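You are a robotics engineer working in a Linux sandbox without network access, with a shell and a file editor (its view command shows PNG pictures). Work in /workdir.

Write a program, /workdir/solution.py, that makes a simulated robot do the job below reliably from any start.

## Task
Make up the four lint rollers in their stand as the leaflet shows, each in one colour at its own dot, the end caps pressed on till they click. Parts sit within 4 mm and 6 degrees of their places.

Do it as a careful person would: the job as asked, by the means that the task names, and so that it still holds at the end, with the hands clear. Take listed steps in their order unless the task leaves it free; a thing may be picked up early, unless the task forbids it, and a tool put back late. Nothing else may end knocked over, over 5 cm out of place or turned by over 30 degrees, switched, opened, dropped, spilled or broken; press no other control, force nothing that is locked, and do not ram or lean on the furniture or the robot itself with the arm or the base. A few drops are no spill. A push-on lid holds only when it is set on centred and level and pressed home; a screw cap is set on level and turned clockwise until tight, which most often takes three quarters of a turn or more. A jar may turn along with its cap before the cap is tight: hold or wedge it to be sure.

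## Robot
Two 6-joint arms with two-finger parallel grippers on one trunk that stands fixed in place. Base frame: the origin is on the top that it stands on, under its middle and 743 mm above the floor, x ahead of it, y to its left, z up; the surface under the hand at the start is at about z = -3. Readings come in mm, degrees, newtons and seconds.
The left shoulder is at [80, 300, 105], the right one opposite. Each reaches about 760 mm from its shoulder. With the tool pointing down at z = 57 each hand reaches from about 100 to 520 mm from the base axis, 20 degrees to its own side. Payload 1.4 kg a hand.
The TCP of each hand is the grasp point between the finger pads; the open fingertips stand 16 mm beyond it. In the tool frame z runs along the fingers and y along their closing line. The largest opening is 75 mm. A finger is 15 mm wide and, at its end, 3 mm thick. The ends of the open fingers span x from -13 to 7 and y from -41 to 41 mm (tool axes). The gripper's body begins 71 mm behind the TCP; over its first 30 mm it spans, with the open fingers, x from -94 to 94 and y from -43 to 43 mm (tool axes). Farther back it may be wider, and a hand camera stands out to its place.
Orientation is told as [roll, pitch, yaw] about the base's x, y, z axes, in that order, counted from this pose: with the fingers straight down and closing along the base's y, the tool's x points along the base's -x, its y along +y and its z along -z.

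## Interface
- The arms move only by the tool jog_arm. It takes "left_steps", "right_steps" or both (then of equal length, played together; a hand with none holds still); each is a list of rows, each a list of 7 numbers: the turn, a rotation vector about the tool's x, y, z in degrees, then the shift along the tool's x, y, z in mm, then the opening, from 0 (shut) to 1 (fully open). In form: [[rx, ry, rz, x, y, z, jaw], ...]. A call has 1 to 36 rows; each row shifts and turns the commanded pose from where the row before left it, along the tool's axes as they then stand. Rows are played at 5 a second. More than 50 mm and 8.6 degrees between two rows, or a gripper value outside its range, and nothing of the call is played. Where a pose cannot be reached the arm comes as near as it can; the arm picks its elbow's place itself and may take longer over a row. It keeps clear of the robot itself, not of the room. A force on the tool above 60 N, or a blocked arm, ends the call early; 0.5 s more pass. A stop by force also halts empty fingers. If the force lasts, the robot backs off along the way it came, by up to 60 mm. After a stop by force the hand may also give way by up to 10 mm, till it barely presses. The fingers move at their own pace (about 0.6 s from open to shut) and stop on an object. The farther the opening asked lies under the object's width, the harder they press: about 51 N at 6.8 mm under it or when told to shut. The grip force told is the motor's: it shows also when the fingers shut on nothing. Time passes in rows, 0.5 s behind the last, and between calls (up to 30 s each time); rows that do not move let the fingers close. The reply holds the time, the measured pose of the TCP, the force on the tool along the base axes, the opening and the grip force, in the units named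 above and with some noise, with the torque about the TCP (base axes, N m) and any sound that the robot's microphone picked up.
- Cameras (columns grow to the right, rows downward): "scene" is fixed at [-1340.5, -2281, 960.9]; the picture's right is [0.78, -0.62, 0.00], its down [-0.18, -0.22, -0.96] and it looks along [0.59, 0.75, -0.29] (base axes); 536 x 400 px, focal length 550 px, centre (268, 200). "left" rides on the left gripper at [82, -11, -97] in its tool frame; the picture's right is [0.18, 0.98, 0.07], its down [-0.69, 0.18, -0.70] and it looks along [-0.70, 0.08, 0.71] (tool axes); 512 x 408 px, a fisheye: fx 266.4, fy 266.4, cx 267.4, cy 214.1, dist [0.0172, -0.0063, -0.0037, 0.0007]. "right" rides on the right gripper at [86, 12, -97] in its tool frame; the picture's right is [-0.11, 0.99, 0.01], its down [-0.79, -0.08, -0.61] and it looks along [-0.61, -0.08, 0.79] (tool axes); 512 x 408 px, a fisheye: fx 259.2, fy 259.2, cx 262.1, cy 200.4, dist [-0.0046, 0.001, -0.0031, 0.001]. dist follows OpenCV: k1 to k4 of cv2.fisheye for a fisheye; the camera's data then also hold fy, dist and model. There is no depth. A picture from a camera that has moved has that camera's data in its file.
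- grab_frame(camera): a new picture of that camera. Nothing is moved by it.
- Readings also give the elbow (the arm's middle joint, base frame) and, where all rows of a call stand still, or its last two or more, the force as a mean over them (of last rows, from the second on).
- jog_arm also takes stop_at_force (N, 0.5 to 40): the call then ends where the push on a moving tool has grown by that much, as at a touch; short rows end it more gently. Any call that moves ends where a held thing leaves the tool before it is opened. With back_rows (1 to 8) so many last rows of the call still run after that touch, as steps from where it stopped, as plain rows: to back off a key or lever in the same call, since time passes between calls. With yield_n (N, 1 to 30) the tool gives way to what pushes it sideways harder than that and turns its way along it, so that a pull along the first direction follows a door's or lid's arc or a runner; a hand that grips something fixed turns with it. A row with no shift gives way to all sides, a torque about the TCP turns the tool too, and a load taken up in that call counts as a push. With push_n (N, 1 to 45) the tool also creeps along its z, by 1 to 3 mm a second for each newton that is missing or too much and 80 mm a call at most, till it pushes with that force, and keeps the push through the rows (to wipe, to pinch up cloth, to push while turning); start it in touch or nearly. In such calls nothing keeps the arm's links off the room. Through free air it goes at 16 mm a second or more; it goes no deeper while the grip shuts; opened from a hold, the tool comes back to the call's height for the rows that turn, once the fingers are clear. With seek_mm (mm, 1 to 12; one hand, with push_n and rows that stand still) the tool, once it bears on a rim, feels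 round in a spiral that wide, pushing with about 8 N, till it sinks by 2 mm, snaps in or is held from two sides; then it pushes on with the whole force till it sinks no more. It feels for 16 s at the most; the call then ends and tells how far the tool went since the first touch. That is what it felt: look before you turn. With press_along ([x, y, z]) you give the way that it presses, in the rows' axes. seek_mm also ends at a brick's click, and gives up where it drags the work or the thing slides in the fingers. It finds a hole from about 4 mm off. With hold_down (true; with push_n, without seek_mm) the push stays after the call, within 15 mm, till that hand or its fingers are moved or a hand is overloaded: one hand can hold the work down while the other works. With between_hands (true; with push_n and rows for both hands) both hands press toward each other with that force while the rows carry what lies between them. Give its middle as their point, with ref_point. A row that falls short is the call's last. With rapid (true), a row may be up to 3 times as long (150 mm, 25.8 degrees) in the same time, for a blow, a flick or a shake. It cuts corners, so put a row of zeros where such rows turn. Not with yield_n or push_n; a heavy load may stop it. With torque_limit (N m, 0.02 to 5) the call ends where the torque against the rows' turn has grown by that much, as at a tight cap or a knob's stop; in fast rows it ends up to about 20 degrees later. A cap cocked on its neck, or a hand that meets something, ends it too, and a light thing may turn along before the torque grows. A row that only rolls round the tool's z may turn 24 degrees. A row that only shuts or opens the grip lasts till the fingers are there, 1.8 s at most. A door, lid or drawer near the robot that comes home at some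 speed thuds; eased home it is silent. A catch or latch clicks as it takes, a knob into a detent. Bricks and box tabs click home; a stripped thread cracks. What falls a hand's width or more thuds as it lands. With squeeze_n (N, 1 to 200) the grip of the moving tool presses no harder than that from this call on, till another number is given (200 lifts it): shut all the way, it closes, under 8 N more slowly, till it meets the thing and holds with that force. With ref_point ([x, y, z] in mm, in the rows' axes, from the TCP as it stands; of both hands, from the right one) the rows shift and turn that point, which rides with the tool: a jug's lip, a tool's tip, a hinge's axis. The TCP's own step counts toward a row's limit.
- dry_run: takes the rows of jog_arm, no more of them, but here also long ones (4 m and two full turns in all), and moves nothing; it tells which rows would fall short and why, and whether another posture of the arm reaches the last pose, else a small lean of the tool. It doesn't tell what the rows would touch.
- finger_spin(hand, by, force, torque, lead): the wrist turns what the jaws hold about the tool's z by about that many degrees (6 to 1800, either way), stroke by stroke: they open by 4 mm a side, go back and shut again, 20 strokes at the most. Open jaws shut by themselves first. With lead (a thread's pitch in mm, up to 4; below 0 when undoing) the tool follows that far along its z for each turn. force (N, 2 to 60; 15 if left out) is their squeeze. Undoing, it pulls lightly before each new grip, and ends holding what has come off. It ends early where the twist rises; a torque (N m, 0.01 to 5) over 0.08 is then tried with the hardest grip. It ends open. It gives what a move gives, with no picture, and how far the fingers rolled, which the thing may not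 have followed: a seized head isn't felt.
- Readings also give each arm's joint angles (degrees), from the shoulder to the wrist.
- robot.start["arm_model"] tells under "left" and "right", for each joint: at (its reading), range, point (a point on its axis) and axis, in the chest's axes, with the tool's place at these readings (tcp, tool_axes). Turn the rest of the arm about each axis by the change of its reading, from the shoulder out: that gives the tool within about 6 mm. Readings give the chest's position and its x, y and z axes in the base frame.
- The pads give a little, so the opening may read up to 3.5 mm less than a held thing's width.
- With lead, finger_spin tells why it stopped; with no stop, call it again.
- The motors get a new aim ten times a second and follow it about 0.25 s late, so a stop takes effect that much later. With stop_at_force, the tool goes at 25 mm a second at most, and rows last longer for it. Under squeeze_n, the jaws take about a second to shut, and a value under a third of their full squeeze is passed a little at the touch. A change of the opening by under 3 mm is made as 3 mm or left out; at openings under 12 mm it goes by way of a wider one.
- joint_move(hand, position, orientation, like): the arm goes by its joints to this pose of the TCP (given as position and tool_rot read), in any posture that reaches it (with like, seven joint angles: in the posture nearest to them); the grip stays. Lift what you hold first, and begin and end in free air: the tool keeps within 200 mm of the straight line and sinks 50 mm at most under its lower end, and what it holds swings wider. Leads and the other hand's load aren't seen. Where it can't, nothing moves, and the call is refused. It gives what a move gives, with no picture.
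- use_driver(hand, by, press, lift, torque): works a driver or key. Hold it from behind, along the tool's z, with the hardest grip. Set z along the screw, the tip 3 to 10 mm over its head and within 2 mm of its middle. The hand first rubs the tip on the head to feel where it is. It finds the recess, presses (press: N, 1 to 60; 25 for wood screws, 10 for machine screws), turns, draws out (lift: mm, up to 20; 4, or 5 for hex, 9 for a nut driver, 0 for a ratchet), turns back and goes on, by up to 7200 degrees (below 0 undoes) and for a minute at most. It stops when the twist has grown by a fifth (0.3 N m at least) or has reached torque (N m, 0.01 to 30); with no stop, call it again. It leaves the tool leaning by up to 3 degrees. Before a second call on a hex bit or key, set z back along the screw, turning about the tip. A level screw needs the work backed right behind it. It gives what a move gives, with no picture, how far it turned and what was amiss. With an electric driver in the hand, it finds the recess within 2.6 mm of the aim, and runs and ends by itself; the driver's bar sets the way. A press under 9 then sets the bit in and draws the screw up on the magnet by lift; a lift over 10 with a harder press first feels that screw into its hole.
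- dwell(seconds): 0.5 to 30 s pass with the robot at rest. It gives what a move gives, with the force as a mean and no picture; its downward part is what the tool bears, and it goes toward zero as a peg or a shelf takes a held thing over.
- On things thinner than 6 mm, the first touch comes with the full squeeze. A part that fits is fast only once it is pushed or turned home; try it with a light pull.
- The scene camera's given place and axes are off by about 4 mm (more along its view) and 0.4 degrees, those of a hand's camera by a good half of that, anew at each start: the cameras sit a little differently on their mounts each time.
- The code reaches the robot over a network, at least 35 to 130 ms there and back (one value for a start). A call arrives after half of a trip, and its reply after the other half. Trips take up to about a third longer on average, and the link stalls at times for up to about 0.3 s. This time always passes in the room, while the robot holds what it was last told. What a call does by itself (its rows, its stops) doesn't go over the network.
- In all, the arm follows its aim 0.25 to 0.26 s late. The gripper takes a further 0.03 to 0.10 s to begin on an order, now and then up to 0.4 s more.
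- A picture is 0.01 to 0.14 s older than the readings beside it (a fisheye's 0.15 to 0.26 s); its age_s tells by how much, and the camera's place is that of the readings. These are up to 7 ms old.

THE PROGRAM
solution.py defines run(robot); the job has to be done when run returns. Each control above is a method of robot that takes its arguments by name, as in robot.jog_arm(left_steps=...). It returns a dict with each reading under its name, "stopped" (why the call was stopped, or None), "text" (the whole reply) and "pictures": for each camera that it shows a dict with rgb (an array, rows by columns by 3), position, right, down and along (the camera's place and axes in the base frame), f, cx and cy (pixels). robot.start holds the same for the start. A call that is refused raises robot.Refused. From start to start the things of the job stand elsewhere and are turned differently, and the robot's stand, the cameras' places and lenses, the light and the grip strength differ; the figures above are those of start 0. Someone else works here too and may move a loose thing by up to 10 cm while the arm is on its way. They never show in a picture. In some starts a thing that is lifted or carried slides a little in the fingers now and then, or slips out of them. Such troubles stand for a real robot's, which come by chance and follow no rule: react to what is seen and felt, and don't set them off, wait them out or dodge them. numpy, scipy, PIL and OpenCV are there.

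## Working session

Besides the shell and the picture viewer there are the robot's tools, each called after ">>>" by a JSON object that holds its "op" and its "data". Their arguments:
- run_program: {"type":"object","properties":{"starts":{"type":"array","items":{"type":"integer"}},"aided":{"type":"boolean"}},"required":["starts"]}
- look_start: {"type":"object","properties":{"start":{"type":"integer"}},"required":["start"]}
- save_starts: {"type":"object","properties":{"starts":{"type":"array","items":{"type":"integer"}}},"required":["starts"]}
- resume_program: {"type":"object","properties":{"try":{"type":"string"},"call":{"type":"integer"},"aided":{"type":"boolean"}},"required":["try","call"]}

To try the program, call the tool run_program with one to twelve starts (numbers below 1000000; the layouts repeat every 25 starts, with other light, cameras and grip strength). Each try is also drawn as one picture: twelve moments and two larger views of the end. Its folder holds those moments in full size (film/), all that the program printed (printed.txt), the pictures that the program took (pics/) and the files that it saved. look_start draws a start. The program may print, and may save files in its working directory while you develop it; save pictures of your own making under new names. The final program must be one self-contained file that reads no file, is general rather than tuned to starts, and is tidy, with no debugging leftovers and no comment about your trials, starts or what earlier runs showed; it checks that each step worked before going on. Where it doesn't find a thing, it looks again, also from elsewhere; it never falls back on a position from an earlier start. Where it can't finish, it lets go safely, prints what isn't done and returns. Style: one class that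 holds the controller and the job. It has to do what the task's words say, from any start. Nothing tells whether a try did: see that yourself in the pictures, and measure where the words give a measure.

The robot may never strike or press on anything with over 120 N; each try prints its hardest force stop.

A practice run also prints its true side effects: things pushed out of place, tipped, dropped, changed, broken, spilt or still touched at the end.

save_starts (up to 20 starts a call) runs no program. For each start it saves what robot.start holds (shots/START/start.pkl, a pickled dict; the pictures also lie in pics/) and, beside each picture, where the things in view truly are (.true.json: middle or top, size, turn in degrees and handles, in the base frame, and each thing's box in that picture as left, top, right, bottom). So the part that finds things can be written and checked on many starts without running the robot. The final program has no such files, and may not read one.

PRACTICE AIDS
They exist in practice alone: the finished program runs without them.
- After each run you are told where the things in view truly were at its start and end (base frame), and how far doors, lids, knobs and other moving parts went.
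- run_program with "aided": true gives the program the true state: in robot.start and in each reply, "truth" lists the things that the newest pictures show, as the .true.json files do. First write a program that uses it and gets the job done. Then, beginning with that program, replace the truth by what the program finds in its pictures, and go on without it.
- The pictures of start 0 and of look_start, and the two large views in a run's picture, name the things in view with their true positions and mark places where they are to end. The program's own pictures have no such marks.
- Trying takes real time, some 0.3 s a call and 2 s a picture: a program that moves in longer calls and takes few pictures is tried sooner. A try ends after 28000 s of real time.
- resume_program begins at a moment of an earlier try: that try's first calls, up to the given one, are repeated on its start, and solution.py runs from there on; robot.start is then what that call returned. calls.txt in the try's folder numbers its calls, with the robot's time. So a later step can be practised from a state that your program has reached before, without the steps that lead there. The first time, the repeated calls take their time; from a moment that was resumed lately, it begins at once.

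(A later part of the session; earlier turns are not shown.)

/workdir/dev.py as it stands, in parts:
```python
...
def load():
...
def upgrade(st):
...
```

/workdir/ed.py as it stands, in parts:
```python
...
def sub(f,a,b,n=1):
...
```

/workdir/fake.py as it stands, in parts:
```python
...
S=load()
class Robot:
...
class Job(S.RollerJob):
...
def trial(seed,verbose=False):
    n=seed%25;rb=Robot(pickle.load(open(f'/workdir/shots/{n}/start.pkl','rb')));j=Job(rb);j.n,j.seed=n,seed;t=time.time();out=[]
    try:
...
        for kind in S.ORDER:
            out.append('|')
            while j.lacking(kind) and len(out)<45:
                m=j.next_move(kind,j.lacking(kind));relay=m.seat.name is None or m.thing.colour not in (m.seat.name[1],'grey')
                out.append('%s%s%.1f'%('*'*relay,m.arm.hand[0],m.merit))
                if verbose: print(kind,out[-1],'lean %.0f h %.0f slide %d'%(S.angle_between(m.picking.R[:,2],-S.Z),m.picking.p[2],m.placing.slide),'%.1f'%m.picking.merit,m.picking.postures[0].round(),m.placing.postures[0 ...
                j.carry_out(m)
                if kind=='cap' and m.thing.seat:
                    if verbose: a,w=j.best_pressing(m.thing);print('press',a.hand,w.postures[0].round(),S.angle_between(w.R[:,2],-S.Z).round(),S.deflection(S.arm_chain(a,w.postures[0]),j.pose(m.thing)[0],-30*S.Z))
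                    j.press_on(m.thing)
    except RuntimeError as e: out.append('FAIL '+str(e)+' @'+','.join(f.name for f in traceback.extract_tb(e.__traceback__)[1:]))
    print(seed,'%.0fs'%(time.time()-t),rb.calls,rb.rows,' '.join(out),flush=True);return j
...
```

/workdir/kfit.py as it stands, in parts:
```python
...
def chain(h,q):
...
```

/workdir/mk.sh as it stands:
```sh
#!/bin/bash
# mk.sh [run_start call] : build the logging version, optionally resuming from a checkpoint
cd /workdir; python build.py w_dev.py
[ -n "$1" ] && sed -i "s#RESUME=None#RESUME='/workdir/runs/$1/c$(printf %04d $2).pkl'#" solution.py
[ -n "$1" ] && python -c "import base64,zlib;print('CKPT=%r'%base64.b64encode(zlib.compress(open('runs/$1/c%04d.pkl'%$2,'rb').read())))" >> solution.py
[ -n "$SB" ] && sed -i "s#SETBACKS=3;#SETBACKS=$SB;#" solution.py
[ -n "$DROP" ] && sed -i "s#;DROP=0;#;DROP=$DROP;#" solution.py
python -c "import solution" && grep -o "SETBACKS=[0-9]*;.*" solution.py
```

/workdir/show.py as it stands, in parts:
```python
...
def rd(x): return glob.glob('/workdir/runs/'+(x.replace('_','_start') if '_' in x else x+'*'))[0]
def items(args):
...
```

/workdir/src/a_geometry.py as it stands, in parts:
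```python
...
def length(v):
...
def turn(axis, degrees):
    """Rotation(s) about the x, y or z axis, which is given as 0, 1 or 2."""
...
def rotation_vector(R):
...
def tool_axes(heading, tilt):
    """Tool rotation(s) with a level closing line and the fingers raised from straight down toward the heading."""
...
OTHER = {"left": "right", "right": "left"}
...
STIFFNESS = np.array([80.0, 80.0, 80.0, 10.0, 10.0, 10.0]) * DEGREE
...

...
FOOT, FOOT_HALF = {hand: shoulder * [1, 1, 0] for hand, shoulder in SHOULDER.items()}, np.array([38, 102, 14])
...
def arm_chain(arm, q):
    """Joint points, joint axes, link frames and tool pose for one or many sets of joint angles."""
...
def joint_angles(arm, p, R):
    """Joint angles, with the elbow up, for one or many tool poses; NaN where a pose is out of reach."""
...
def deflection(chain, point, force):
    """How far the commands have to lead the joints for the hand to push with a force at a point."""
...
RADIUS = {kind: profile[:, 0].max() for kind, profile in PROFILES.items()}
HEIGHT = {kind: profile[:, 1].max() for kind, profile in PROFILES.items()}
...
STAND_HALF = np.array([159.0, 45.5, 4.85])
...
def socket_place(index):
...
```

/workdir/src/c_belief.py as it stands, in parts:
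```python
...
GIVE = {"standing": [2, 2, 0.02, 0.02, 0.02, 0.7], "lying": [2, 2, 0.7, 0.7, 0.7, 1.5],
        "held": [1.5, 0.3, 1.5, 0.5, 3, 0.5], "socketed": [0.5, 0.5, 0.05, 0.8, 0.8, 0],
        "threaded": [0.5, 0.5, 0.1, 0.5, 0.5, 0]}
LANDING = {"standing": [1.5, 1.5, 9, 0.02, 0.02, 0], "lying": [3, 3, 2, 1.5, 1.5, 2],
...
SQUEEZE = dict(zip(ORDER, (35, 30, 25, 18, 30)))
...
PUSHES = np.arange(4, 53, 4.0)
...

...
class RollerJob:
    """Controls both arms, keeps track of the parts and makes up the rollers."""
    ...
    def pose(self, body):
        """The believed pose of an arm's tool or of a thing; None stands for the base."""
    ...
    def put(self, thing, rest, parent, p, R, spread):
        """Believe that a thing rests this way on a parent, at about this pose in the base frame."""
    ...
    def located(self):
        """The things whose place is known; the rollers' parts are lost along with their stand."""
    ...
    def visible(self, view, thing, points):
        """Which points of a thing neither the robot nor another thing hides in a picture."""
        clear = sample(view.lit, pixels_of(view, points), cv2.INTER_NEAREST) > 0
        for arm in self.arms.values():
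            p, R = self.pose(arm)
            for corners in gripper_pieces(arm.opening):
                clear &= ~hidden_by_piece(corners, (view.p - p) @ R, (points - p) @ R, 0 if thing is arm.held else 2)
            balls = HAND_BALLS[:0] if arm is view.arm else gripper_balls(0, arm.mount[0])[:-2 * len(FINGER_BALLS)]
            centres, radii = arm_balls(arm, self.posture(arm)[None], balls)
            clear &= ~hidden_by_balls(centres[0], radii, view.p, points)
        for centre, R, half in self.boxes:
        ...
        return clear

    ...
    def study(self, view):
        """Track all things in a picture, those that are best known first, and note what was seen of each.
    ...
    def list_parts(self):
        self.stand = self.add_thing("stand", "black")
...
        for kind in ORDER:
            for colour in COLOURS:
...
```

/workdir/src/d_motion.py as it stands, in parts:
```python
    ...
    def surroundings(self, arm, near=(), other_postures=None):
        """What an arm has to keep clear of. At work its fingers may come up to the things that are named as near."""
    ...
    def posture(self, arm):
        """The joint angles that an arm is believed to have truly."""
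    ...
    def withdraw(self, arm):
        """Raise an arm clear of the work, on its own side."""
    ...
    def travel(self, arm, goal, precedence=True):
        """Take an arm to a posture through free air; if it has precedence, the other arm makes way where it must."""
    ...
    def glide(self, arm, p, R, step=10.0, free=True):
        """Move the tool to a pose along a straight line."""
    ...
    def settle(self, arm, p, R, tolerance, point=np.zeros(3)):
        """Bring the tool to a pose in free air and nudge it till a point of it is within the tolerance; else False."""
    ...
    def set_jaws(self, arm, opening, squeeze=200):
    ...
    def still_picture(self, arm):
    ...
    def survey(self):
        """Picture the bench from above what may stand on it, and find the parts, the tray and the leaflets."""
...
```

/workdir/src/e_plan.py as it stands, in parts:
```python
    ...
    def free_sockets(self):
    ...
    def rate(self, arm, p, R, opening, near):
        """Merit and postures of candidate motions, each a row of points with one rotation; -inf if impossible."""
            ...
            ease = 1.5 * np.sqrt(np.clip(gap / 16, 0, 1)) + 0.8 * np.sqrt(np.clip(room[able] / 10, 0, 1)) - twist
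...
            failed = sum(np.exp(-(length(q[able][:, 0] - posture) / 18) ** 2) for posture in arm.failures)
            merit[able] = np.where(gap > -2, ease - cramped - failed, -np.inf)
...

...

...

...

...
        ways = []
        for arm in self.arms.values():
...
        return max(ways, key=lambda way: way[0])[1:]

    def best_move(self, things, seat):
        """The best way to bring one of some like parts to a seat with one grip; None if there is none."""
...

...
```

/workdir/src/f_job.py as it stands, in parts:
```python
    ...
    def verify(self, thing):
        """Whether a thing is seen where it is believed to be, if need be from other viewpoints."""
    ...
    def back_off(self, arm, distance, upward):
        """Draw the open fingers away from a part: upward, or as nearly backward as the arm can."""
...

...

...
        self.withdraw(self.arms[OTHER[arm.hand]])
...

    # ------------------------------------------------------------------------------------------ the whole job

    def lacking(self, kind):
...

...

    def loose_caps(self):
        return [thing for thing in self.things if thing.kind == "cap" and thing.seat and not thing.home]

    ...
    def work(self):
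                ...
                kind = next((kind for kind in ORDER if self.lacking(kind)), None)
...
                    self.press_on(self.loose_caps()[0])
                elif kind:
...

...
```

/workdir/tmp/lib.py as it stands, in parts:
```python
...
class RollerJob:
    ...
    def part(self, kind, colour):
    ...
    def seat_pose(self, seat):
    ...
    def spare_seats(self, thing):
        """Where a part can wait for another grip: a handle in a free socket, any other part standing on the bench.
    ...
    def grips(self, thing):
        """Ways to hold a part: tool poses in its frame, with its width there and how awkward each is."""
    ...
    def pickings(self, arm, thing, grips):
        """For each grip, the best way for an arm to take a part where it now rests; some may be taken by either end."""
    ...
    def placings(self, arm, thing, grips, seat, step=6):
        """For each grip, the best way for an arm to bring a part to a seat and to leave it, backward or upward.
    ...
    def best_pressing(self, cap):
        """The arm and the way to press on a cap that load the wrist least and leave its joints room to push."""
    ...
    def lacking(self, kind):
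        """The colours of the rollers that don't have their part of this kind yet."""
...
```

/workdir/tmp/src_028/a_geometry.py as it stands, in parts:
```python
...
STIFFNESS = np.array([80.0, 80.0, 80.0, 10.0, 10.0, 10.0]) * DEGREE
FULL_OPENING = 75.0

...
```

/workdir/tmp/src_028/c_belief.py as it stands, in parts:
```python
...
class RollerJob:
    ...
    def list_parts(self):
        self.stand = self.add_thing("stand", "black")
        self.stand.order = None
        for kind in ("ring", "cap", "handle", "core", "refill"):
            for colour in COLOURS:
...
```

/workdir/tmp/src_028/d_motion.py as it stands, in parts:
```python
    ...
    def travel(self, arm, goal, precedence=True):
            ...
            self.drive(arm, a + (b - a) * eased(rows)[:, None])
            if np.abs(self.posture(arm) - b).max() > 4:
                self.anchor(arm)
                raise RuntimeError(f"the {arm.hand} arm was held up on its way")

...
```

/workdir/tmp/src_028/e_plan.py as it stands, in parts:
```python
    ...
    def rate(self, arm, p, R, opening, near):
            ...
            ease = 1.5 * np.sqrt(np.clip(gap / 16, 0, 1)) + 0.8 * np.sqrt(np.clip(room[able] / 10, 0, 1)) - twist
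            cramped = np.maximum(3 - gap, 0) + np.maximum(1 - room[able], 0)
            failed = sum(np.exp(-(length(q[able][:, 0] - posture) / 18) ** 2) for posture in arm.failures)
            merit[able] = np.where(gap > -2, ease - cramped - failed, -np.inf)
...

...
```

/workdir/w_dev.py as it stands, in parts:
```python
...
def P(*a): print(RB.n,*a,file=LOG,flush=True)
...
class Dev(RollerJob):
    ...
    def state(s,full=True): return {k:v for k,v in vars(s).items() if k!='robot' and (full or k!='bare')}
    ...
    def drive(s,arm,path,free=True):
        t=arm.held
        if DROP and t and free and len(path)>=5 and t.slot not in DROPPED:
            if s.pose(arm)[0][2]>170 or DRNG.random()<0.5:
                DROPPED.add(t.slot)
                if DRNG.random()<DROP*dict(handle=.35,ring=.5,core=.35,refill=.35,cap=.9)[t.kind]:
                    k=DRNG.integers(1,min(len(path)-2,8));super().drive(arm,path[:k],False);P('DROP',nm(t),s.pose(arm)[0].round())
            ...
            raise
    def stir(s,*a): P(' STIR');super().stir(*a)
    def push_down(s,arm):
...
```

```bash
cd /workdir && cat > e1.py <<'E'
from ed import *
sub('e_plan.py','''            cramped = np.maximum(3 - gap, 0) + np.maximum(1 - room[able], 0)
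''','''            cramped = np.maximum([3 - gap, 1 - room[able], (STRETCHED - q[able][..., 2].min(1)) / 20], 0).sum(0)
''')
sub('a_geometry.py','FULL_OPENING = 75.0','FULL_OPENING, STRETCHED = 75.0, -52.0')
sub('d_motion.py','''            if np.abs(self.posture(arm) - b).max() > 4:
''','''            p, R = self.pose(arm)
            if length(p - chain.p[-1]) > 18 or length(rotation_vector(R @ chain.R[-1].T)) > 4.5:
''')
sub('e_plan.py','''    def best_move(self, things, seat):''','''    def elbow_room(self, p, R):
        """How far the nearest socket is from the arms' columns, for one or many poses of the stand."""
        return np.min([length((p + R @ socket_place(i) * self.scale - foot)[..., :2])
                       for i in range(4) for foot in FOOT.values()], 0)

    def roomier_pose(self):
        """A pose near its own to which the stand can be slid, so that it is farther from the arms' columns."""
        p, R = self.pose(self.stand)
        steps = np.mgrid[-36:37:6, -36:37:6, -18:19:3].reshape(3, -1).T
        steps = steps[length(steps[:, :2]) < 37] * np.linspace(0, 1, 4)[:, None, None]
        places, axes = p + steps * [1, 1, 0], turn(2, steps[..., 2]) @ R
        plate = np.array(list(product(np.linspace(-1, 1, 17), (-1, 0, 1), [1]))) * STAND_HALF * self.scale
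        points = places[:, :, None] + plate @ axes.swapaxes(2, 3)
        self.stand.rest = None
        shapes = self.surroundings(self.arms["left"]).shapes
        self.stand.rest = "standing"
        gaps = np.array([distance(points, *shape).min(2) for distance, shape, _ in shapes])
        free = (gaps >= np.minimum(gaps[:, :1] - 1, 10)).all((0, 1))
        merit = (np.minimum(self.elbow_room(places[-1], axes[-1]), ELBOW_ROOM + 22) - length(steps[-1]) / 10
                 - np.sum(np.maximum(35 - gaps[:, -1], 0) ** 2, 0) / 50)
        best = np.where(free, merit, -np.inf).argmax()
        return places[-1, best], axes[-1, best]

    def best_sliding(self, goal):
        """The arm and the tool pose, in the stand's frame, with which to pinch a socket and slide the stand."""
        axes = np.tile(tool_axes(*np.mgrid[0:360:10, 0:40:10].reshape(2, -1)), (4, 1, 1))
        points = np.repeat([socket_place(i) + Z * (HEIGHT["socket"] - 5) for i in range(4)], len(axes) // 4, 0)
        motions = np.stack([points * self.scale, points * self.scale + Z * LIFT], 1)
        ways = []
        for arm in self.arms.values():
            (first, q), (last, _) = (self.rate(arm, p + motions @ R.T, R @ axes, 2 * RADIUS["socket"] + GRASP_ROOM,
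                                               [self.stand.slot]) for p, R in (self.pose(self.stand), goal))
            i = np.argmax(first + last)
            ways.append((first[i] + last[i], arm, Record(p=motions[i, 0], R=axes[i], postures=q[i])))
        if max(way[0] for way in ways) == -np.inf:
            raise RuntimeError("neither arm can slide the stand")
        return max(ways, key=lambda way: way[0])[1:]

    def best_move(self, things, seat):''')
sub('f_job.py','''    # ------------------------------------------------------------------------------------------ the whole job
''','''    def slide_stand(self):
        """Slide the empty stand a little, by a socket, where it is too near an arm's column to be worked on."""
        def grasp(p, R, height=0):
            return p + R @ sliding.p + Z * height, R @ sliding.R

        stand, width = self.stand, 2 * RADIUS["socket"] * self.scale
        arm, sliding = self.best_sliding(self.roomier_pose())
        self.attempt = arm, sliding.postures[0]
        self.withdraw(self.arms[OTHER[arm.hand]])
        arm.jaw = width + GRASP_ROOM
        self.travel(arm, joint_angles(arm, *grasp(*self.pose(stand), LIFT)))
        if not self.study(self.still_picture(arm)).seen[stand.slot]:
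            raise RuntimeError("the stand is not where it was")
        if self.settle(arm, *grasp(*self.pose(stand)), 2):
            goal, stand.slid = self.roomier_pose(), True
            self.set_jaws(arm, 0, SQUEEZE["handle"])
            self.glide(arm, *grasp(*goal), step=5, free=False)
            self.set_jaws(arm, width + RELEASE_ROOM)
            self.put(stand, "standing", None, goal[0] + self.pose(arm)[0] - grasp(*goal)[0], goal[1],
                     [5, 5, 9, 0.02, 0.02, 3])
        self.back_off(arm, LIFT, True)
        if not self.verify(stand) or not stand.slid:
            raise RuntimeError("the stand is not seen in its new place")

    # ------------------------------------------------------------------------------------------ the whole job
''')
sub('f_job.py','''                if self.loose_caps():
''','''                if self.stand_is_cramped() and setbacks < 3:
                    self.slide_stand()
                elif self.loose_caps():
''')
sub('f_job.py','''    def loose_caps(self):''','''    def stand_is_cramped(self):
        return (not self.stand.slid and len(self.free_sockets()) == 4
                and self.elbow_room(*self.pose(self.stand)) < ELBOW_ROOM)

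    def loose_caps(self):''')
sub('c_belief.py','''        self.stand.order = None
''','''        self.stand.order, self.stand.slid = None, False
''')
sub('c_belief.py','''GRASP_ROOM, RELEASE_ROOM, LIFT, BERTH, EASY, SETBACKS, WORK_WIDTH = 22, 16, 46, 32, 2.2, 16, 1240''','''GRASP_ROOM, RELEASE_ROOM, ELBOW_ROOM, LIFT, BERTH, WORK_WIDTH = 22, 16, 138, 46, 32, 1240
EASY, SETBACKS = 2.2, 16''')
s=open('fake.py').read()
s=s.replace("        j.survey()\n","        j.survey();out.append('room %.0f'%j.elbow_room(*j.pose(j.stand)))\n        if j.stand_is_cramped(): a=j.pose(j.stand);j.slide_stand();b=j.pose(j.stand);out.append('-> %.0f %s %.0f'%(j.elbow_room(*b),(b[0]-a[0]).round(),S.rotation_vector(b[1]@a[1].T)[2]))\n")
open('fake.py','w').write(s)
E
python e1.py && SB=8 ./mk.sh && export OMP_NUM_THREADS=1 && (timeout 550 python fake.py 6 31 106 & timeout 550 python fake.py 56 81 131; wait)
```

```text
SETBACKS=8;RESUME=None;DROP=0;DROPPED=set();DRNG=np.random.default_rng()
6 72s 568 3117 room 97 -> 146 [23.  6. -0.] 12 | *r2.2 *r2.8 l3.8 l4.0 r3.0 r3.8 | r2.6 r2.8 *r2.0 r3.0 r1.5 | r2.9 l3.3 l4.0 l4.2 | r2.8 l3.3 l4.0 *l4.6 FAIL neither arm can bring the grey refill to its place @next_move
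56 91s 767 4032 room 115 -> 158 [23. 18.  0.] 9 | *r2.3 *r1.6 l4.0 l4.3 r4.1 r3.9 | r2.6 l3.5 *r1.7 r2.7 *r2.1 r3.1 | r3.6 r3.4 r3.7 r4.2 | l3.3 r3.4 r3.6 l-2.4 | l3.8 l4.5 l4.6 *l3.1 r4.1
81 74s 559 3017 room 115 -> 158 [ 5. -0. -0.] 18 | *r2.2 *r1.2 l3.3 l3.9 r4.0 r3.2 | r2.7 r3.1 l3.5 *l2.2 r3.2 | r3.5 l3.3 l3.7 l4.2 | r3.2 l3.2 l4.0 FAIL neither arm can bring the grey refill to its place @next_move
31 104s 776 4071 room 97 -> 146 [23. 12. -0.] 12 | *r2.2 *r2.8 l3.9 l4.1 r3.0 r3.8 | r2.4 r2.8 *r1.5 r2.5 *r1.9 r2.9 | r2.8 l3.2 l4.1 l4.2 | r2.7 l3.1 l4.1 *l4.6 l-1.2 | r3.7 l4.5 l4.6 *l3.1 r4.1
131 82s 719 3764 room 115 -> 158 [23. 18.  0.] 9 | *r2.3 l4.0 r3.2 r3.7 r2.9 | r3.1 l3.2 *r1.9 r2.9 *l2.3 r3.3 | r3.5 r3.4 l4.0 l4.2 | l3.3 r3.5 r3.6 l-2.9 | r4.0 r4.1 l4.6 l4.6
106 91s 787 4158 room 115 -> 158 [23. 18.  0.] 9 | *r2.2 *r2.0 l4.1 l3.8 r3.4 r3.9 | r2.5 r2.8 *r2.3 l3.3 *l1.6 r2.6 | r3.5 r3.3 l4.0 l4.1 | l3.1 r3.3 r3.6 l-0.5 | l4.4 r4.4 *l3.3 r4.3 *l3.0 r4.0
```

```bash
cd /workdir && cat > t84.py <<'E'
from fake import *
rb=Robot(pickle.load(open('/workdir/shots/6/start.pkl','rb')));j=Job(rb);j.n,j.seed=6,56;j.survey();j.scale=float(sys.argv[1])
for t in j.things[1:]: t.rest=None
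j.trays=[];c=j.stand.order[3];h=j.part('handle',c);j.stand.R=S.turn(2,-90)
seat=j.seat('handle',c);j.put(h,'socketed',j.stand,*j.seat_pose(seat),[1]*6)
for kind in ('ring','refill','cap','press'):
    print(kind,'x=',list(range(160,270,15)))
    for y in (-220,-245,-270,-295):
        o=[]
        for x in range(160,270,15):
            j.stand.p=np.array([x,y,-3.])-j.stand.R@S.socket_place(3)*j.scale
            t=[t for t in j.things if t.kind==kind.replace('press','cap')][0];t.R=np.eye(3);t.parent=None
            if kind=='press':
                j.put(t,'threaded',h,*j.seat_pose(j.seat('cap',c)),[1]*6)
                try: a,w=j.best_pressing(t);o.append('%s %7.1f'%(a.hand[0],S.length(S.deflection(S.arm_chain(a,w.postures[0]),j.pose(t)[0],-30*S.Z))))
                except RuntimeError: o.append('    -    ')
                t.rest=None;continue
            g=j.grips(t);m=[max(p.merit-k for p,k in zip(j.placings(a,t,g,j.seat(kind,c)),g.cost)) for a in j.arms.values()]
            o.append('%4.1f/%4.1f'%tuple(m))
        print(y,' | '.join(o).replace('-inf','  - '),flush=True)
E
export OMP_NUM_THREADS=1; (timeout 500 python t84.py 0.94 > tmp/o1 & timeout 500 python t84.py 1.03 > tmp/o2; wait); cat tmp/o1 tmp/o2
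```

```text
ring x= [160, 175, 190, 205, 220, 235, 250, 265]
-220  1.6/-0.3 |  1.6/ 0.7 |  1.6/ 1.0 |  1.4/ 1.1 |  1.1/ 1.4 | -0.2/ 1.4 |   - / 1.5 |   - / 1.5
-245   - /-1.4 |   - /-0.3 |   - / 0.7 |   - / 1.0 |   - / 1.2 |   - / 1.4 |   - / 1.4 |   - / 1.5
-270   - /-2.4 |   - /-1.2 |   - /-0.1 |   - / 0.9 |   - / 1.1 |   - / 1.4 |   - / 1.4 |   - / 1.5
-295   - /-2.5 |   - /-1.4 |   - /-0.3 |   - / 0.9 |   - / 1.0 |   - / 1.4 |   - / 1.4 |   - / 1.5
refill x= [160, 175, 190, 205, 220, 235, 250, 265]
-220  2.1/ 0.3 |  2.1/ 1.2 |  2.1/ 1.6 |  2.1/ 2.0 |  2.1/ 2.1 |  2.1/ 2.2 |  2.1/ 2.2 |  2.1/ 2.2
-245  1.6/-0.3 |  2.1/ 0.3 |  2.1/ 1.2 |  2.1/ 1.7 |  2.1/ 2.0 |  2.1/ 2.1 |  2.0/ 2.2 |  2.0/ 2.2
-270  0.8/-3.6 |  1.7/-0.2 |  2.0/ 0.7 |  2.0/ 1.5 |  2.0/ 1.9 |  2.0/ 2.1 |  2.0/ 2.2 |  2.0/ 2.2
-295  0.3/-4.3 |  1.3/-0.3 |  1.8/ 0.6 |  1.9/ 1.4 |  1.9/ 1.9 |  1.9/ 2.0 |  1.9/ 2.2 |  1.9/ 2.2
cap x= [160, 175, 190, 205, 220, 235, 250, 265]
-220  2.1/ 1.4 |  2.1/ 1.9 |  2.1/ 2.0 |  2.1/ 2.1 |  1.9/ 2.1 |  1.4/ 2.2 |   - / 2.2 |   - / 2.3
-245   - / 1.0 |   - / 1.3 |   - / 1.9 |   - / 2.0 |   - / 2.1 |   - / 2.2 |   - / 2.2 |   - / 2.3
-270   - / 0.6 |   - / 1.0 |   - / 1.8 |   - / 2.0 |   - / 2.1 |   - / 2.1 |   - / 2.2 |   - / 2.2
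-295   - / 0.0 |   - / 1.0 |   - / 1.6 |   - / 1.9 |   - / 2.1 |   - / 2.1 |   - / 2.2 |   - / 2.2
press x= [160, 175, 190, 205, 220, 235, 250, 265]
-220 l    29.0 | l    29.1 | l    30.3 | l    30.3 | l    30.3 | r    16.2 | r    20.5 | r    19.2
-245 l    30.4 | r    22.7 | r    20.1 | r    18.8 | r    17.5 | r    16.2 | r    17.7 | r    20.5
-270 r    26.3 | r    24.0 | r    21.4 | r    20.1 | r    18.8 | r    16.1 | r    16.2 | r    20.5
-295 r    24.6 | r    25.1 | r    22.7 | r    20.1 | r    18.8 | r    17.5 | r    16.2 | r    20.5
ring x= [160, 175, 190, 205, 220, 235, 250, 265]
-220 -0.0/-1.0 |   - / 0.1 |   - / 0.5 |   - / 1.0 |   - / 1.2 |   - / 1.3 |   - / 1.4 |   - / 1.4
-245   - /-1.9 |   - /-1.0 |   - / 0.2 |   - / 0.7 |   - / 1.1 |   - / 1.2 |   - / 1.3 |   - / 1.4
-270   - /-3.5 |   - /-1.4 |   - /-0.1 |   - / 0.4 |   - / 1.0 |   - / 1.1 |   - / 1.3 |   - / 1.4
-295   - /-4.2 |   - /-1.7 |   - /-0.5 |   - / 0.3 |   - / 0.9 |   - / 1.1 |   - / 1.3 |   - / 1.3
refill x= [160, 175, 190, 205, 220, 235, 250, 265]
-220  2.1/ 0.4 |  2.1/ 0.7 |  2.1/ 1.3 |  2.1/ 1.9 |  2.1/ 2.1 |  2.0/ 2.2 |  2.0/ 2.2 |  2.0/ 2.2
-245  1.6/-0.5 |  2.0/ 0.4 |  2.0/ 0.7 |  2.0/ 1.3 |  2.0/ 2.0 |  2.0/ 2.1 |  2.0/ 2.2 |  2.0/ 2.2
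-270  1.2/-5.5 |  1.7/-0.1 |  2.0/ 0.5 |  2.0/ 1.2 |  1.9/ 1.7 |  1.9/ 2.1 |  1.9/ 2.2 |  1.9/ 2.2
-295  0.7/  -  |  1.4/-0.3 |  1.8/ 0.4 |  1.9/ 1.1 |  1.9/ 1.6 |  1.9/ 2.1 |  1.9/ 2.2 |  1.8/ 2.2
cap x= [160, 175, 190, 205, 220, 235, 250, 265]
-220  1.4/ 1.0 |  0.1/ 1.7 |   - / 1.9 |   - / 2.0 |   - / 2.1 |   - / 2.1 |   - / 2.2 |   - / 2.2
-245   - / 0.2 |   - / 1.0 |   - / 1.7 |   - / 1.9 |   - / 2.0 |   - / 2.1 |   - / 2.1 |   - / 2.2
-270   - /-1.9 |   - / 0.8 |   - / 1.5 |   - / 1.8 |   - / 2.0 |   - / 2.1 |   - / 2.1 |   - / 2.2
-295   - /-2.9 |   - / 0.6 |   - / 1.0 |   - / 1.8 |   - / 1.9 |   - / 2.1 |   - / 2.1 |   - / 2.2
press x= [160, 175, 190, 205, 220, 235, 250, 265]
-220 l    30.2 | l    30.2 | r    22.8 | r    22.9 | r    25.9 | r    25.8 | r    25.7 | r    25.7
-245 r    27.2 | r    25.3 | r    24.0 | r    22.8 | r    26.8 | r    26.3 | r    25.1 | r    25.2
-270 r    26.3 | r    26.5 | r    25.2 | r    24.1 | r    22.9 | r    25.6 | r    25.7 | r    25.9
-295     -     | r    27.2 | r    25.2 | r    24.1 | r    22.8 | r    26.5 | r    25.6 | r    25.4
```

```bash
cd /workdir && cat > t85.py <<'E'
from fake import *
j=trial(int(sys.argv[1]));kind=[k for k in S.ORDER if j.lacking(k)][0];c=j.lacking(kind)[0];seat=j.seat(kind,c)
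print([j.seat_pose(j.seat(kind,x))[0].round() for x in j.stand.order],j.seat_pose(seat)[0].round(),j.scale)
ts=[t for t in j.things if t.kind==kind and not t.seat];t=ts[0];g=j.grips(t);print([t.p.round() for t in ts])
for a in j.arms.values():
    print(a.hand,'place',np.array([p.merit for p in j.placings(a,t,g,seat)]).round(1).reshape(4,-1),'pick',np.array([p.merit for p in j.pickings(a,t,g)]).round(1).reshape(4,-1),sep='\n')
print([s.place[:2] for s in j.spare_seats(t)])
print([(x.kind,x.p[:2].round()) for x in j.things if not x.seat])
pickle.dump({k:v for k,v in vars(j).items() if k!='robot'},open('tmp/f%s.pkl'%sys.argv[1],'wb'))
E
export OMP_NUM_THREADS=1; (timeout 500 python t85.py 81 > tmp/o1 & timeout 500 python t85.py 6 > tmp/o2; wait); cat tmp/o1 tmp/o2 | sed 's/array//g'
```

```text
81 72s 559 3017 room 115 -> 158 [ 5. -0. -0.] 18 | *r2.2 *r1.2 l3.3 l3.9 r4.0 r3.2 | r2.7 r3.1 l3.5 *l2.2 r3.2 | r3.5 l3.3 l3.7 l4.2 | r3.2 l3.2 l4.0 FAIL neither arm can bring the grey refill to its place @next_move
[([ 218., -299.,  109.]), ([ 205., -222.,  109.]), ([ 193., -144.,  109.]), ([181., -66., 109.])] [181. -66. 109.] 0.9934113291105632
[([533.,  54.,  -3.])]
left
place
[[-inf -inf -inf  1.4  2.   2.3  2.3  2.3  2.3]
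 [-inf -inf -inf -1.   2.3  2.3  2.3  2.3  2.3]
 [-inf -inf -inf -inf  2.3  2.3  2.3  2.3  2.3]
 [-inf -inf -inf -inf  2.2  2.3  2.3  2.3  2.3]]
pick
[[-inf -inf -inf -inf -inf -inf -inf -inf -inf]
 [-inf -inf -inf -inf -inf -inf -inf -inf -inf]
 [-inf -inf -inf -inf -inf -inf -inf -inf -inf]
 [-inf -inf -inf -inf -inf -inf -inf -inf -inf]]
right
place
[[-inf -inf -inf  1.1  1.1  0.5 -1.1 -1.1  0.1]
 [-inf -inf -inf  1.4  1.5  1.1  0.5 -0.   0.2]
 [-inf -inf -inf -1.7  1.9  1.8  1.3  0.9  0.2]
 [-inf -inf -inf -inf  2.1  2.1  1.9  1.5  1.2]]
pick
[[-inf -inf -inf -inf -inf -inf -inf -inf -inf]
 [-inf -inf -inf -inf -inf -inf -inf -inf -inf]
 [-inf -inf -inf -inf -inf -inf -inf -inf -inf]
 [-inf -inf -inf -inf -inf -inf -inf -inf -inf]]
[([310.,   0.]), ([290.,  60.]), ([350., -40.]), ([350.,  40.]), ([330., 100.]), ([230.,  80.]), ([270., 120.]), ([170.,  80.]), ([370., 140.]), ([310., 160.]), ([430., 160.]), ([350., 200.])]
[('stand', ([ 190., -184.])), ('refill', ([533.,  54.])), ('cap', ([ 285., -144.])), ('cap', ([503., 321.])), ('cap', ([184., 220.])), ('cap', ([237., 358.]))]
6 67s 568 3117 room 97 -> 146 [23.  6. -0.] 12 | *r2.2 *r2.8 l3.8 l4.0 r3.0 r3.8 | r2.6 r2.8 *r2.0 r3.0 r1.5 | r2.9 l3.3 l4.0 l4.2 | r2.8 l3.3 l4.0 *l4.6 FAIL neither arm can bring the grey refill to its place @next_move
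[([193., -59., 111.]), ([ 197., -139.,  111.]), ([ 201., -218.,  111.]), ([ 206., -297.,  111.])] [193. -59. 111.] 1.0038164351471943
[([533.,  54.,  -3.])]
left
place
[[-inf -inf -inf  1.3  2.   2.3  2.3  2.3  2.3]
 [-inf -inf -inf -inf  2.3  2.3  2.3  2.3  2.3]
 [-inf -inf -inf -inf  2.3  2.3  2.3  2.3  2.3]
 [-inf -inf -inf -inf  2.2  2.3  2.3  2.3  2.3]]
pick
[[-inf -inf -inf -inf -inf -inf -inf -inf -inf]
 [-inf -inf -inf -inf -inf -inf -inf -inf -inf]
 [-inf -inf -inf -inf -inf -inf -inf -inf -inf]
 [-inf -inf -inf -inf -inf -inf -inf -inf -inf]]
right
place
[[-inf -inf -inf  1.2  1.1 -0.1 -2.1 -0.5 -0. ]
 [-inf -inf -inf  1.4  1.6  1.2  0.5 -2.4 -0.2]
 [-inf -inf -inf -inf  2.1  1.8  1.3  0.9 -2.7]
 [-inf -inf -inf -inf  2.2  2.2  1.9  1.5  1.3]]
pick
[[-inf -inf -inf -inf -inf -inf -inf -inf -inf]
 [-inf -inf -inf -inf -inf -inf -inf -inf -inf]
 [-inf -inf -inf -inf -inf -inf -inf -inf -inf]
 [-inf -inf -inf -inf -inf -inf -inf -inf -inf]]
[([350., -80.]), ([310., 160.]), ([ 350., -140.]), ([250., 160.]), ([370., 160.]), ([210., 200.]), ([310., 220.]), ([250., 240.]), ([ 350., -200.]), ([350., 260.]), ([430., 140.]), ([290., 280.])]
[('stand', ([ 208., -178.])), ('refill', ([533.,  54.])), ('cap', ([330.,  40.])), ('cap', ([477., 240.])), ('cap', ([ 103., -135.])), ('cap', ([169.,  53.]))]
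```

```bash
cd /workdir && cat > t86.py <<'E'
"""t86.py runs: best picking merit of each loose part, when the others of its kind and earlier kinds are gone"""
from show import *
for a in sys.argv[1:]:
    f=sorted(glob.glob(rd(a)+'/c*.pkl'))[0];j=S.RollerJob.__new__(S.RollerJob);vars(j).update(upgrade(pickle.load(open(f,'rb'))));o=[]
    for kind in S.ORDER:
        ts=[(t,t.rest) for t in j.located() if t.kind==kind]
        for t,_ in ts: t.rest=None
        for t,r in ts:
            t.rest=r;g=j.grips(t);m=max(p.merit for arm in j.arms.values() for p in j.pickings(arm,t,g));t.rest=None
            if m<1.2: o.append('%s %s %.1f'%(kind,t.p[:2].round(),m))
    print(a,'room %.0f'%j.elbow_room(*j.pose(j.stand)),o,[(b[0].round(),b[2].round()) for b in j.boxes] if o else '',flush=True)
E
export OMP_NUM_THREADS=1; python t86.py 030_6 030_40 030_43 030_44
```

```text
030_6 room 102 [] 
030_40 room 147 [] 
030_43 room 136 ['core [148. 241.] 1.0'] [(array([ 832., -228.,  119.]), array([ 60., 798., 175.])), (array([ 530., -851.,  119.]), array([ 60., 142., 175.])), (array([ 631., -209.,  119.]), array([ 60., 212., 175.]))]
030_44 room 157 [] 
```

```bash
cd /workdir && cat > e1.py <<'E'
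from ed import *
sub('c_belief.py','22, 16, 138,','22, 16, 132,')
sub('e_plan.py','ELBOW_ROOM + 22','ELBOW_ROOM + 28')
s=open('w_dev.py').read()
s=s.replace("if DROP and t and free","if DROP and not s.stand.slid and t and free").replace("dict(handle=.35,ring=.5,core=.35,refill=.35,cap=.9)","dict(handle=.1,ring=.2,core=.1,refill=.1,cap=.55)")
s=s.replace("    def stir(s,*a)","    def slide_stand(s):\n        pickle.dump(s.state(),open('c%04d.pkl'%RB.n,'wb'));a=s.pose(s.stand);g=s.roomier_pose()\n        try: super().slide_stand()\n        finally: b=s.pose(s.stand);P('FOUND slide',s.elbow_room(*a).round(),s.elbow_room(*b).round(),(g[0]-a[0]).round(),(b[0]-a[0]).round(),rotation_vector(g[1]@a[1].T)[2].round(),rotation_vector(b[1]@a[1].T)[2].round())\n    def stir(s,*a)")
open('w_dev.py','w').write(s)
E
python e1.py && DROP=1 SB=24 ./mk.sh
```

```text
SETBACKS=24;RESUME=None;DROP=1;DROPPED=set();DRNG=np.random.default_rng()
```

>>> {"op": "run_program", "data": {"starts": [31,56,25,27,41,42]}}

```text
start 31: the program ran to its end; ended at 1662 s after 1226 calls; force stops 0; side effects: none; picture: runs/031_start31/film.png
truly, at the start (base frame, mm): roller stand middle [185.0, -184.0, 15.0], turned -99.0 degrees; orange roller handle middle [233.0, -518.0, 19.0], turned -89.0 degrees; orange guard ring middle [367.0, -239.0, 0.0], turned -85.0 degrees; sticky refill middle [303.0, 54.0, 43.0], turned 35.0 degrees; blue roller handle middle [231.0, -417.0, 19.0], turned -89.0 degrees; blue guard ring middle [259.0, 207.0, 0.0], turned 63.0 degrees; roller core middle [186.0, 119.0, 43.0], turned 169.0 degrees; sticky refill middle [87.0, 143.0, 43.0], turned -98.0 degrees; green roller handle middle [233.0, -568.0, 19.0], turned -89.0 degrees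; green guard ring middle [331.0, -39.0, 0.0], turned -57.0 degrees; roller core middle [111.0, 5.0, 43.0], turned -2.0 degrees; sticky refill middle [389.0, 54.0, 43.0], turned -148.0 degrees; red roller handle middle [232.0, -467.0, 19.0], turned -89.0 degrees; red guard ring middle [297.0, -260.0, 0.0], turned -71.0 degrees; roller core middle [424.0, 192.0, 43.0], turned -133.0 degrees; sticky refill middle [533.0, 54.0, 43.0], turned 169.0 degrees
truly, at the end (base frame, mm): roller stand middle [210.0, -167.0, 15.0], turned -99.0 degrees; orange roller handle middle [235.0, -56.0, 107.0], turned -48.0 degrees; orange guard ring middle [235.0, -56.0, 98.0], turned -115.0 degrees; roller core middle [224.0, -131.0, 151.0], turned 109.0 degrees; sticky refill middle [199.0, -281.0, 151.0], turned 4.0 degrees; blue roller handle middle [224.0, -131.0, 107.0], turned -76.0 degrees; blue guard ring middle [224.0, -131.0, 98.0], turned 40.0 degrees; sticky refill middle [236.0, -56.0, 151.0], turned -142.0 degrees; green roller handle middle [212.0, -206.0, 107.0], turned -62.0 degrees; green guard ring middle [212.0, -207.0, 98.0], turned -133.0 degrees; roller core middle [235.0, -56.0, 151.0], turned 76.0 degrees; sticky refill middle [212.0, -207.0, 151.0], turned 173.0 degrees; red roller handle middle [201.0, -281.0, 107.0], turned -43.0 degrees; red guard ring middle [201.0, -281.0, 98.0], turned -146.0 degrees; sticky refill middle [223.0, -131.0, 151.0], turned 138.0 degrees; orange end cap middle [235.0, -56.0, 208.0], turned 148.0 degrees
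Setback: the stand is not where it was
Setback: the stand is not where it was
Setback: the stand is not seen in its new place
Setback: the red cap did not click
Setback: the red cap did not click
All four rollers are made up.

start 56: the program ran to its end; ended at 1617 s after 1126 calls; force stops 0; side effects: none; picture: runs/031_start56/film.png
truly, at the start (base frame, mm): roller stand middle [185.0, -184.0, 15.0], turned -99.0 degrees; orange roller handle middle [233.0, -518.0, 19.0], turned -89.0 degrees; orange guard ring middle [367.0, -239.0, 0.0], turned -85.0 degrees; sticky refill middle [303.0, 54.0, 43.0], turned 35.0 degrees; blue roller handle middle [231.0, -417.0, 19.0], turned -89.0 degrees; blue guard ring middle [259.0, 207.0, 0.0], turned 63.0 degrees; roller core middle [186.0, 119.0, 43.0], turned 169.0 degrees; sticky refill middle [87.0, 143.0, 43.0], turned -98.0 degrees; green roller handle middle [233.0, -568.0, 19.0], turned -89.0 degrees; green guard ring middle [331.0, -39.0, 0.0], turned -57.0 degrees; roller core middle [111.0, 5.0, 43.0], turned -2.0 degrees; sticky refill middle [389.0, 54.0, 43.0], turned -148.0 degrees; red roller handle middle [232.0, -467.0, 19.0], turned -89.0 degrees; red guard ring middle [297.0, -260.0, 0.0], turned -71.0 degrees; roller core middle [424.0, 192.0, 43.0], turned -133.0 degrees; sticky refill middle [533.0, 54.0, 43.0], turned 169.0 degrees
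truly, at the end (base frame, mm): roller stand middle [206.0, -181.0, 15.0], turned -87.0 degrees; orange roller handle middle [208.0, -67.0, 107.0], turned -49.0 degrees; orange guard ring middle [208.0, -68.0, 98.0], turned -103.0 degrees; roller core middle [212.0, -142.0, 151.0], turned 101.0 degrees; sticky refill middle [215.0, -219.0, 151.0], turned 5.0 degrees; blue roller handle middle [212.0, -143.0, 107.0], turned -74.0 degrees; blue guard ring middle [212.0, -143.0, 98.0], turned 53.0 degrees; sticky refill middle [220.0, -294.0, 151.0], turned 156.0 degrees; green roller handle middle [215.0, -218.0, 107.0], turned -57.0 degrees; green guard ring middle [215.0, -218.0, 98.0], turned -132.0 degrees; roller core middle [208.0, -67.0, 151.0], turned 70.0 degrees; sticky refill middle [212.0, -143.0, 151.0], turned 171.0 degrees; red roller handle middle [219.0, -294.0, 107.0], turned -48.0 degrees; red guard ring middle [220.0, -294.0, 98.0], turned 178.0 degrees; sticky refill middle [209.0, -68.0, 151.0], turned 124.0 degrees; orange end cap middle [208.0, -67.0, 208.0], turned 5.0 degrees
Setback: the green ring is not where it was
Setback: stopped in row 11 (left hand): the held thing left the tool; the commanded pose is now the measured one
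All four rollers are made up.

start 25: the program ran to its end; ended at 1729 s after 1225 calls; force stops 0; side effects: none; picture: runs/031_start25/film.png
truly, at the start (base frame, mm): roller stand middle [207.0, -141.0, 19.0], turned -95.0 degrees; orange roller handle middle [309.0, -474.0, 24.0], turned -83.0 degrees; orange guard ring middle [286.0, -288.0, 3.0], turned -103.0 degrees; roller core middle [160.0, 175.0, 50.0], turned -33.0 degrees; sticky refill middle [407.0, 65.0, 50.0], turned -91.0 degrees; blue roller handle middle [295.0, -365.0, 24.0], turned -83.0 degrees; blue guard ring middle [304.0, -89.0, 3.0], turned -88.0 degrees; roller core middle [45.0, -92.0, 50.0], turned -146.0 degrees; sticky refill middle [330.0, 124.0, 50.0], turned -27.0 degrees; green roller handle middle [317.0, -530.0, 24.0], turned -82.0 degrees; green guard ring middle [329.0, -20.0, 3.0], turned -76.0 degrees; roller core middle [348.0, 273.0, 50.0], turned -107.0 degrees; sticky refill middle [560.0, 207.0, 50.0], turned 123.0 degrees; red roller handle middle [302.0, -420.0, 24.0], turned -83.0 degrees; red guard ring middle [339.0, -188.0, 3.0], turned 18.0 degrees; roller core middle [268.0, 118.0, 50.0], turned -21.0 degrees
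truly, at the end (base frame, mm): roller stand middle [207.0, -141.0, 19.0], turned -95.0 degrees; orange roller handle middle [226.0, -18.0, 120.0], turned -73.0 degrees; orange guard ring middle [226.0, -18.0, 110.0], turned 27.0 degrees; sticky refill middle [205.0, -264.0, 168.0], turned -138.0 degrees; blue roller handle middle [218.0, -100.0, 120.0], turned -78.0 degrees; blue guard ring middle [218.0, -101.0, 110.0], turned -22.0 degrees; sticky refill middle [218.0, -101.0, 168.0], turned -80.0 degrees; green roller handle middle [212.0, -183.0, 120.0], turned -62.0 degrees; green guard ring middle [212.0, -182.0, 110.0], turned -134.0 degrees; sticky refill middle [212.0, -183.0, 168.0], turned 62.0 degrees; red roller handle middle [205.0, -265.0, 120.0], turned -52.0 degrees; red guard ring middle [204.0, -265.0, 110.0], turned -34.0 degrees; sticky refill middle [226.0, -19.0, 168.0], turned -91.0 degrees; orange end cap middle [226.0, -18.0, 230.0], turned -155.0 degrees; blue end cap middle [218.0, -100.0, 230.0], turned -79.0 degrees; green end cap middle [212.0, -183.0, 230.0], turned 131.0 degrees
Setback: stopped in row 8 (right hand): the held thing left the tool; the commanded pose is now the measured one
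Setback: the orange handle has slipped out of the fingers
Setback: stopped in row 8 (left hand): the held thing left the tool; the commanded pose is now the measured one
Setback: the red cap has slipped out of the fingers
Setback: the green cap has slipped out of the fingers
Setback: the orange cap has slipped out of the fingers
All four rollers are made up.

start 27: the program ran to its end; ended at 1521 s after 1101 calls; force stops 0; side effects: none; picture: runs/031_start27/film.png
truly, at the start (base frame, mm): roller stand middle [275.0, -114.0, 20.0], turned -90.0 degrees; orange roller handle middle [353.0, -448.0, 25.0], turned -88.0 degrees; orange guard ring middle [374.0, -225.0, 4.0], turned -131.0 degrees; roller core middle [343.0, 268.0, 51.0], turned 156.0 degrees; sticky refill middle [391.0, 21.0, 51.0], turned -76.0 degrees; blue roller handle middle [349.0, -340.0, 25.0], turned -87.0 degrees; blue guard ring middle [376.0, -59.0, 4.0], turned -91.0 degrees; roller core middle [229.0, 131.0, 51.0], turned 161.0 degrees; sticky refill middle [204.0, 229.0, 51.0], turned 93.0 degrees; green roller handle middle [356.0, -503.0, 25.0], turned -87.0 degrees; green guard ring middle [390.0, 126.0, 4.0], turned -176.0 degrees; roller core middle [407.0, 190.0, 51.0], turned -82.0 degrees; sticky refill middle [490.0, 188.0, 51.0], turned 61.0 degrees; red roller handle middle [351.0, -393.0, 25.0], turned -88.0 degrees; red guard ring middle [392.0, -145.0, 4.0], turned -97.0 degrees; roller core middle [270.0, 200.0, 51.0], turned 175.0 degrees
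truly, at the end (base frame, mm): roller stand middle [275.0, -114.0, 20.0], turned -90.0 degrees; orange roller handle middle [282.0, 8.0, 120.0], turned -69.0 degrees; orange guard ring middle [283.0, 9.0, 110.0], turned -164.0 degrees; sticky refill middle [283.0, 8.0, 167.0], turned -47.0 degrees; blue roller handle middle [283.0, -74.0, 120.0], turned 5.0 degrees; blue guard ring middle [284.0, -73.0, 110.0], turned -26.0 degrees; sticky refill middle [284.0, -155.0, 167.0], turned 19.0 degrees; green roller handle middle [283.0, -155.0, 120.0], turned -82.0 degrees; green guard ring middle [284.0, -156.0, 110.0], turned -11.0 degrees; sticky refill middle [284.0, -238.0, 167.0], turned 28.0 degrees; red roller handle middle [283.0, -237.0, 120.0], turned -40.0 degrees; red guard ring middle [283.0, -237.0, 110.0], turned 174.0 degrees; sticky refill middle [284.0, -74.0, 167.0], turned -4.0 degrees; orange end cap middle [282.0, 8.0, 229.0], turned -148.0 degrees; blue end cap middle [283.0, -74.0, 229.0], turned 29.0 degrees; green end cap middle [283.0, -155.0, 229.0], turned 42.0 degrees
Setback: the blue handle has slipped out of the fingers
Setback: the red ring is not where it was
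All four rollers are made up.

start 41: the program ran to its end; ended at 2488 s after 2000 calls; force stops 0; side effects: stamp size gap was pushed out of place; picture: runs/031_start41/film.png
truly, at the start (base frame, mm): roller stand middle [185.0, -58.0, 13.0], turned 95.0 degrees; orange roller handle middle [420.0, -444.0, 17.0], turned -85.0 degrees; orange guard ring middle [390.0, -220.0, -2.0], turned -93.0 degrees; roller core middle [260.0, 103.0, 41.0], turned 21.0 degrees; sticky refill middle [283.0, 276.0, 42.0], turned -90.0 degrees; blue roller handle middle [403.0, -344.0, 17.0], turned -85.0 degrees; blue guard ring middle [354.0, -136.0, -2.0], turned 168.0 degrees; roller core middle [134.0, 206.0, 41.0], turned 12.0 degrees; sticky refill middle [395.0, 347.0, 42.0], turned -32.0 degrees; green roller handle middle [424.0, -494.0, 17.0], turned -85.0 degrees; green guard ring middle [347.0, 169.0, -2.0], turned 44.0 degrees; roller core middle [317.0, -53.0, 41.0], turned -138.0 degrees; sticky refill middle [395.0, 269.0, 42.0], turned -86.0 degrees; red roller handle middle [416.0, -395.0, 17.0], turned -85.0 degrees; red guard ring middle [92.0, -139.0, -2.0], turned 6.0 degrees; roller core middle [428.0, 84.0, 41.0], turned 114.0 degrees
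truly, at the end (base frame, mm): roller stand middle [185.0, -58.0, 13.0], turned 95.0 degrees; orange roller handle middle [188.0, -172.0, 105.0], turned -81.0 degrees; orange guard ring middle [188.0, -171.0, 96.0], turned -85.0 degrees; roller core middle [187.0, -172.0, 149.0], turned -39.0 degrees; sticky refill middle [174.0, -21.0, 149.0], turned -92.0 degrees; blue roller handle middle [181.0, -96.0, 105.0], turned -95.0 degrees; blue guard ring middle [181.0, -96.0, 96.0], turned 123.0 degrees; roller core middle [167.0, 54.0, 149.0], turned -44.0 degrees; sticky refill middle [167.0, 53.0, 149.0], turned -106.0 degrees; green roller handle middle [174.0, -21.0, 105.0], turned -54.0 degrees; green guard ring middle [174.0, -20.0, 96.0], turned -155.0 degrees; sticky refill middle [187.0, -173.0, 149.0], turned 168.0 degrees; red roller handle middle [168.0, 54.0, 105.0], turned -34.0 degrees; red guard ring middle [168.0, 55.0, 96.0], turned 36.0 degrees; sticky refill middle [182.0, -97.0, 149.0], turned 58.0 degrees; orange end cap middle [307.0, -176.0, 1.0], turned 60.0 degrees
Setback: the right arm finds no free way
Setback: the green ring has slipped out of the fingers
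Setback: the blue ring has slipped out of the fingers
Setback: the orange cap has slipped out of the fingers
Setback: the green cap has slipped out of the fingers
Setback: the red cap has slipped out of the fingers
Setback: the red cap is not where it was
Setback: the red cap does not go on
Setback: the red cap is not where it was
Setback: the red cap does not go on
Setback: the red cap does not go on
Setback: the red cap does not go on
Setback: the red cap is not where it was
Setback: the red cap is not where it was
Setback: the red cap is not where it was
Setback: the red cap is not where it was
Setback: the red cap is not where it was
Setback: the red cap is not where it was
EXC ValueError('call cap')

start 42: the program ran to its end; ended at 1894 s after 1517 calls; force stops 0; side effects: none; picture: runs/031_start42/film.png
truly, at the start (base frame, mm): roller stand middle [251.0, 57.0, 16.0], turned -83.0 degrees; orange roller handle middle [327.0, -289.0, 20.0], turned -83.0 degrees; orange guard ring middle [386.0, -66.0, 1.0], turned 164.0 degrees; roller core middle [152.0, 384.0, 43.0], turned 36.0 degrees; sticky refill middle [453.0, 163.0, 43.0], turned 162.0 degrees; blue roller handle middle [316.0, -191.0, 20.0], turned -84.0 degrees; blue guard ring middle [393.0, 306.0, 1.0], turned 87.0 degrees; roller core middle [672.0, 343.0, 43.0], turned -48.0 degrees; sticky refill middle [267.0, 301.0, 43.0], turned 151.0 degrees; green roller handle middle [330.0, -337.0, 20.0], turned -83.0 degrees; green guard ring middle [299.0, 417.0, 1.0], turned -56.0 degrees; roller core middle [334.0, 253.0, 43.0], turned 79.0 degrees; sticky refill middle [479.0, 431.0, 43.0], turned 100.0 degrees; red roller handle middle [321.0, -240.0, 20.0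], turned -83.0 degrees; red guard ring middle [406.0, 34.0, 1.0], turned 163.0 degrees; roller core middle [653.0, 257.0, 43.0], turned -19.0 degrees
truly, at the end (base frame, mm): roller stand middle [251.0, 57.0, 16.0], turned -83.0 degrees; orange roller handle middle [246.0, 167.0, 104.0], turned -11.0 degrees; orange guard ring middle [246.0, 167.0, 96.0], turned -162.0 degrees; sticky refill middle [271.0, -50.0, 147.0], turned 154.0 degrees; blue roller handle middle [254.0, 94.0, 104.0], turned -34.0 degrees; blue guard ring middle [255.0, 94.0, 96.0], turned 154.0 degrees; sticky refill middle [246.0, 166.0, 147.0], turned 80.0 degrees; green roller handle middle [262.0, 22.0, 104.0], turned -61.0 degrees; green guard ring middle [263.0, 21.0, 96.0], turned -152.0 degrees; sticky refill middle [254.0, 93.0, 147.0], turned 21.0 degrees; red roller handle middle [271.0, -51.0, 104.0], turned -62.0 degrees; red guard ring middle [270.0, -51.0, 96.0], turned 119.0 degrees; sticky refill middle [262.0, 21.0, 147.0], turned 108.0 degrees; orange end cap middle [246.0, 167.0, 202.0], turned 71.0 degrees; blue end cap middle [254.0, 94.0, 202.0], turned -67.0 degrees; green end cap middle [262.0, 21.0, 202.0], turned 150.0 degrees
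Setback: the red ring has slipped out of the fingers
Setback: stopped in row 12 (left hand): the held thing left the tool; the commanded pose is now the measured one
Setback: the red cap does not go on
Setback: the red cap does not go on
Setback: stopped in row 12 (left hand): the held thing left the tool; the commanded pose is now the measured one
Setback: the blue cap has slipped out of the fingers
All four rollers are made up.
```

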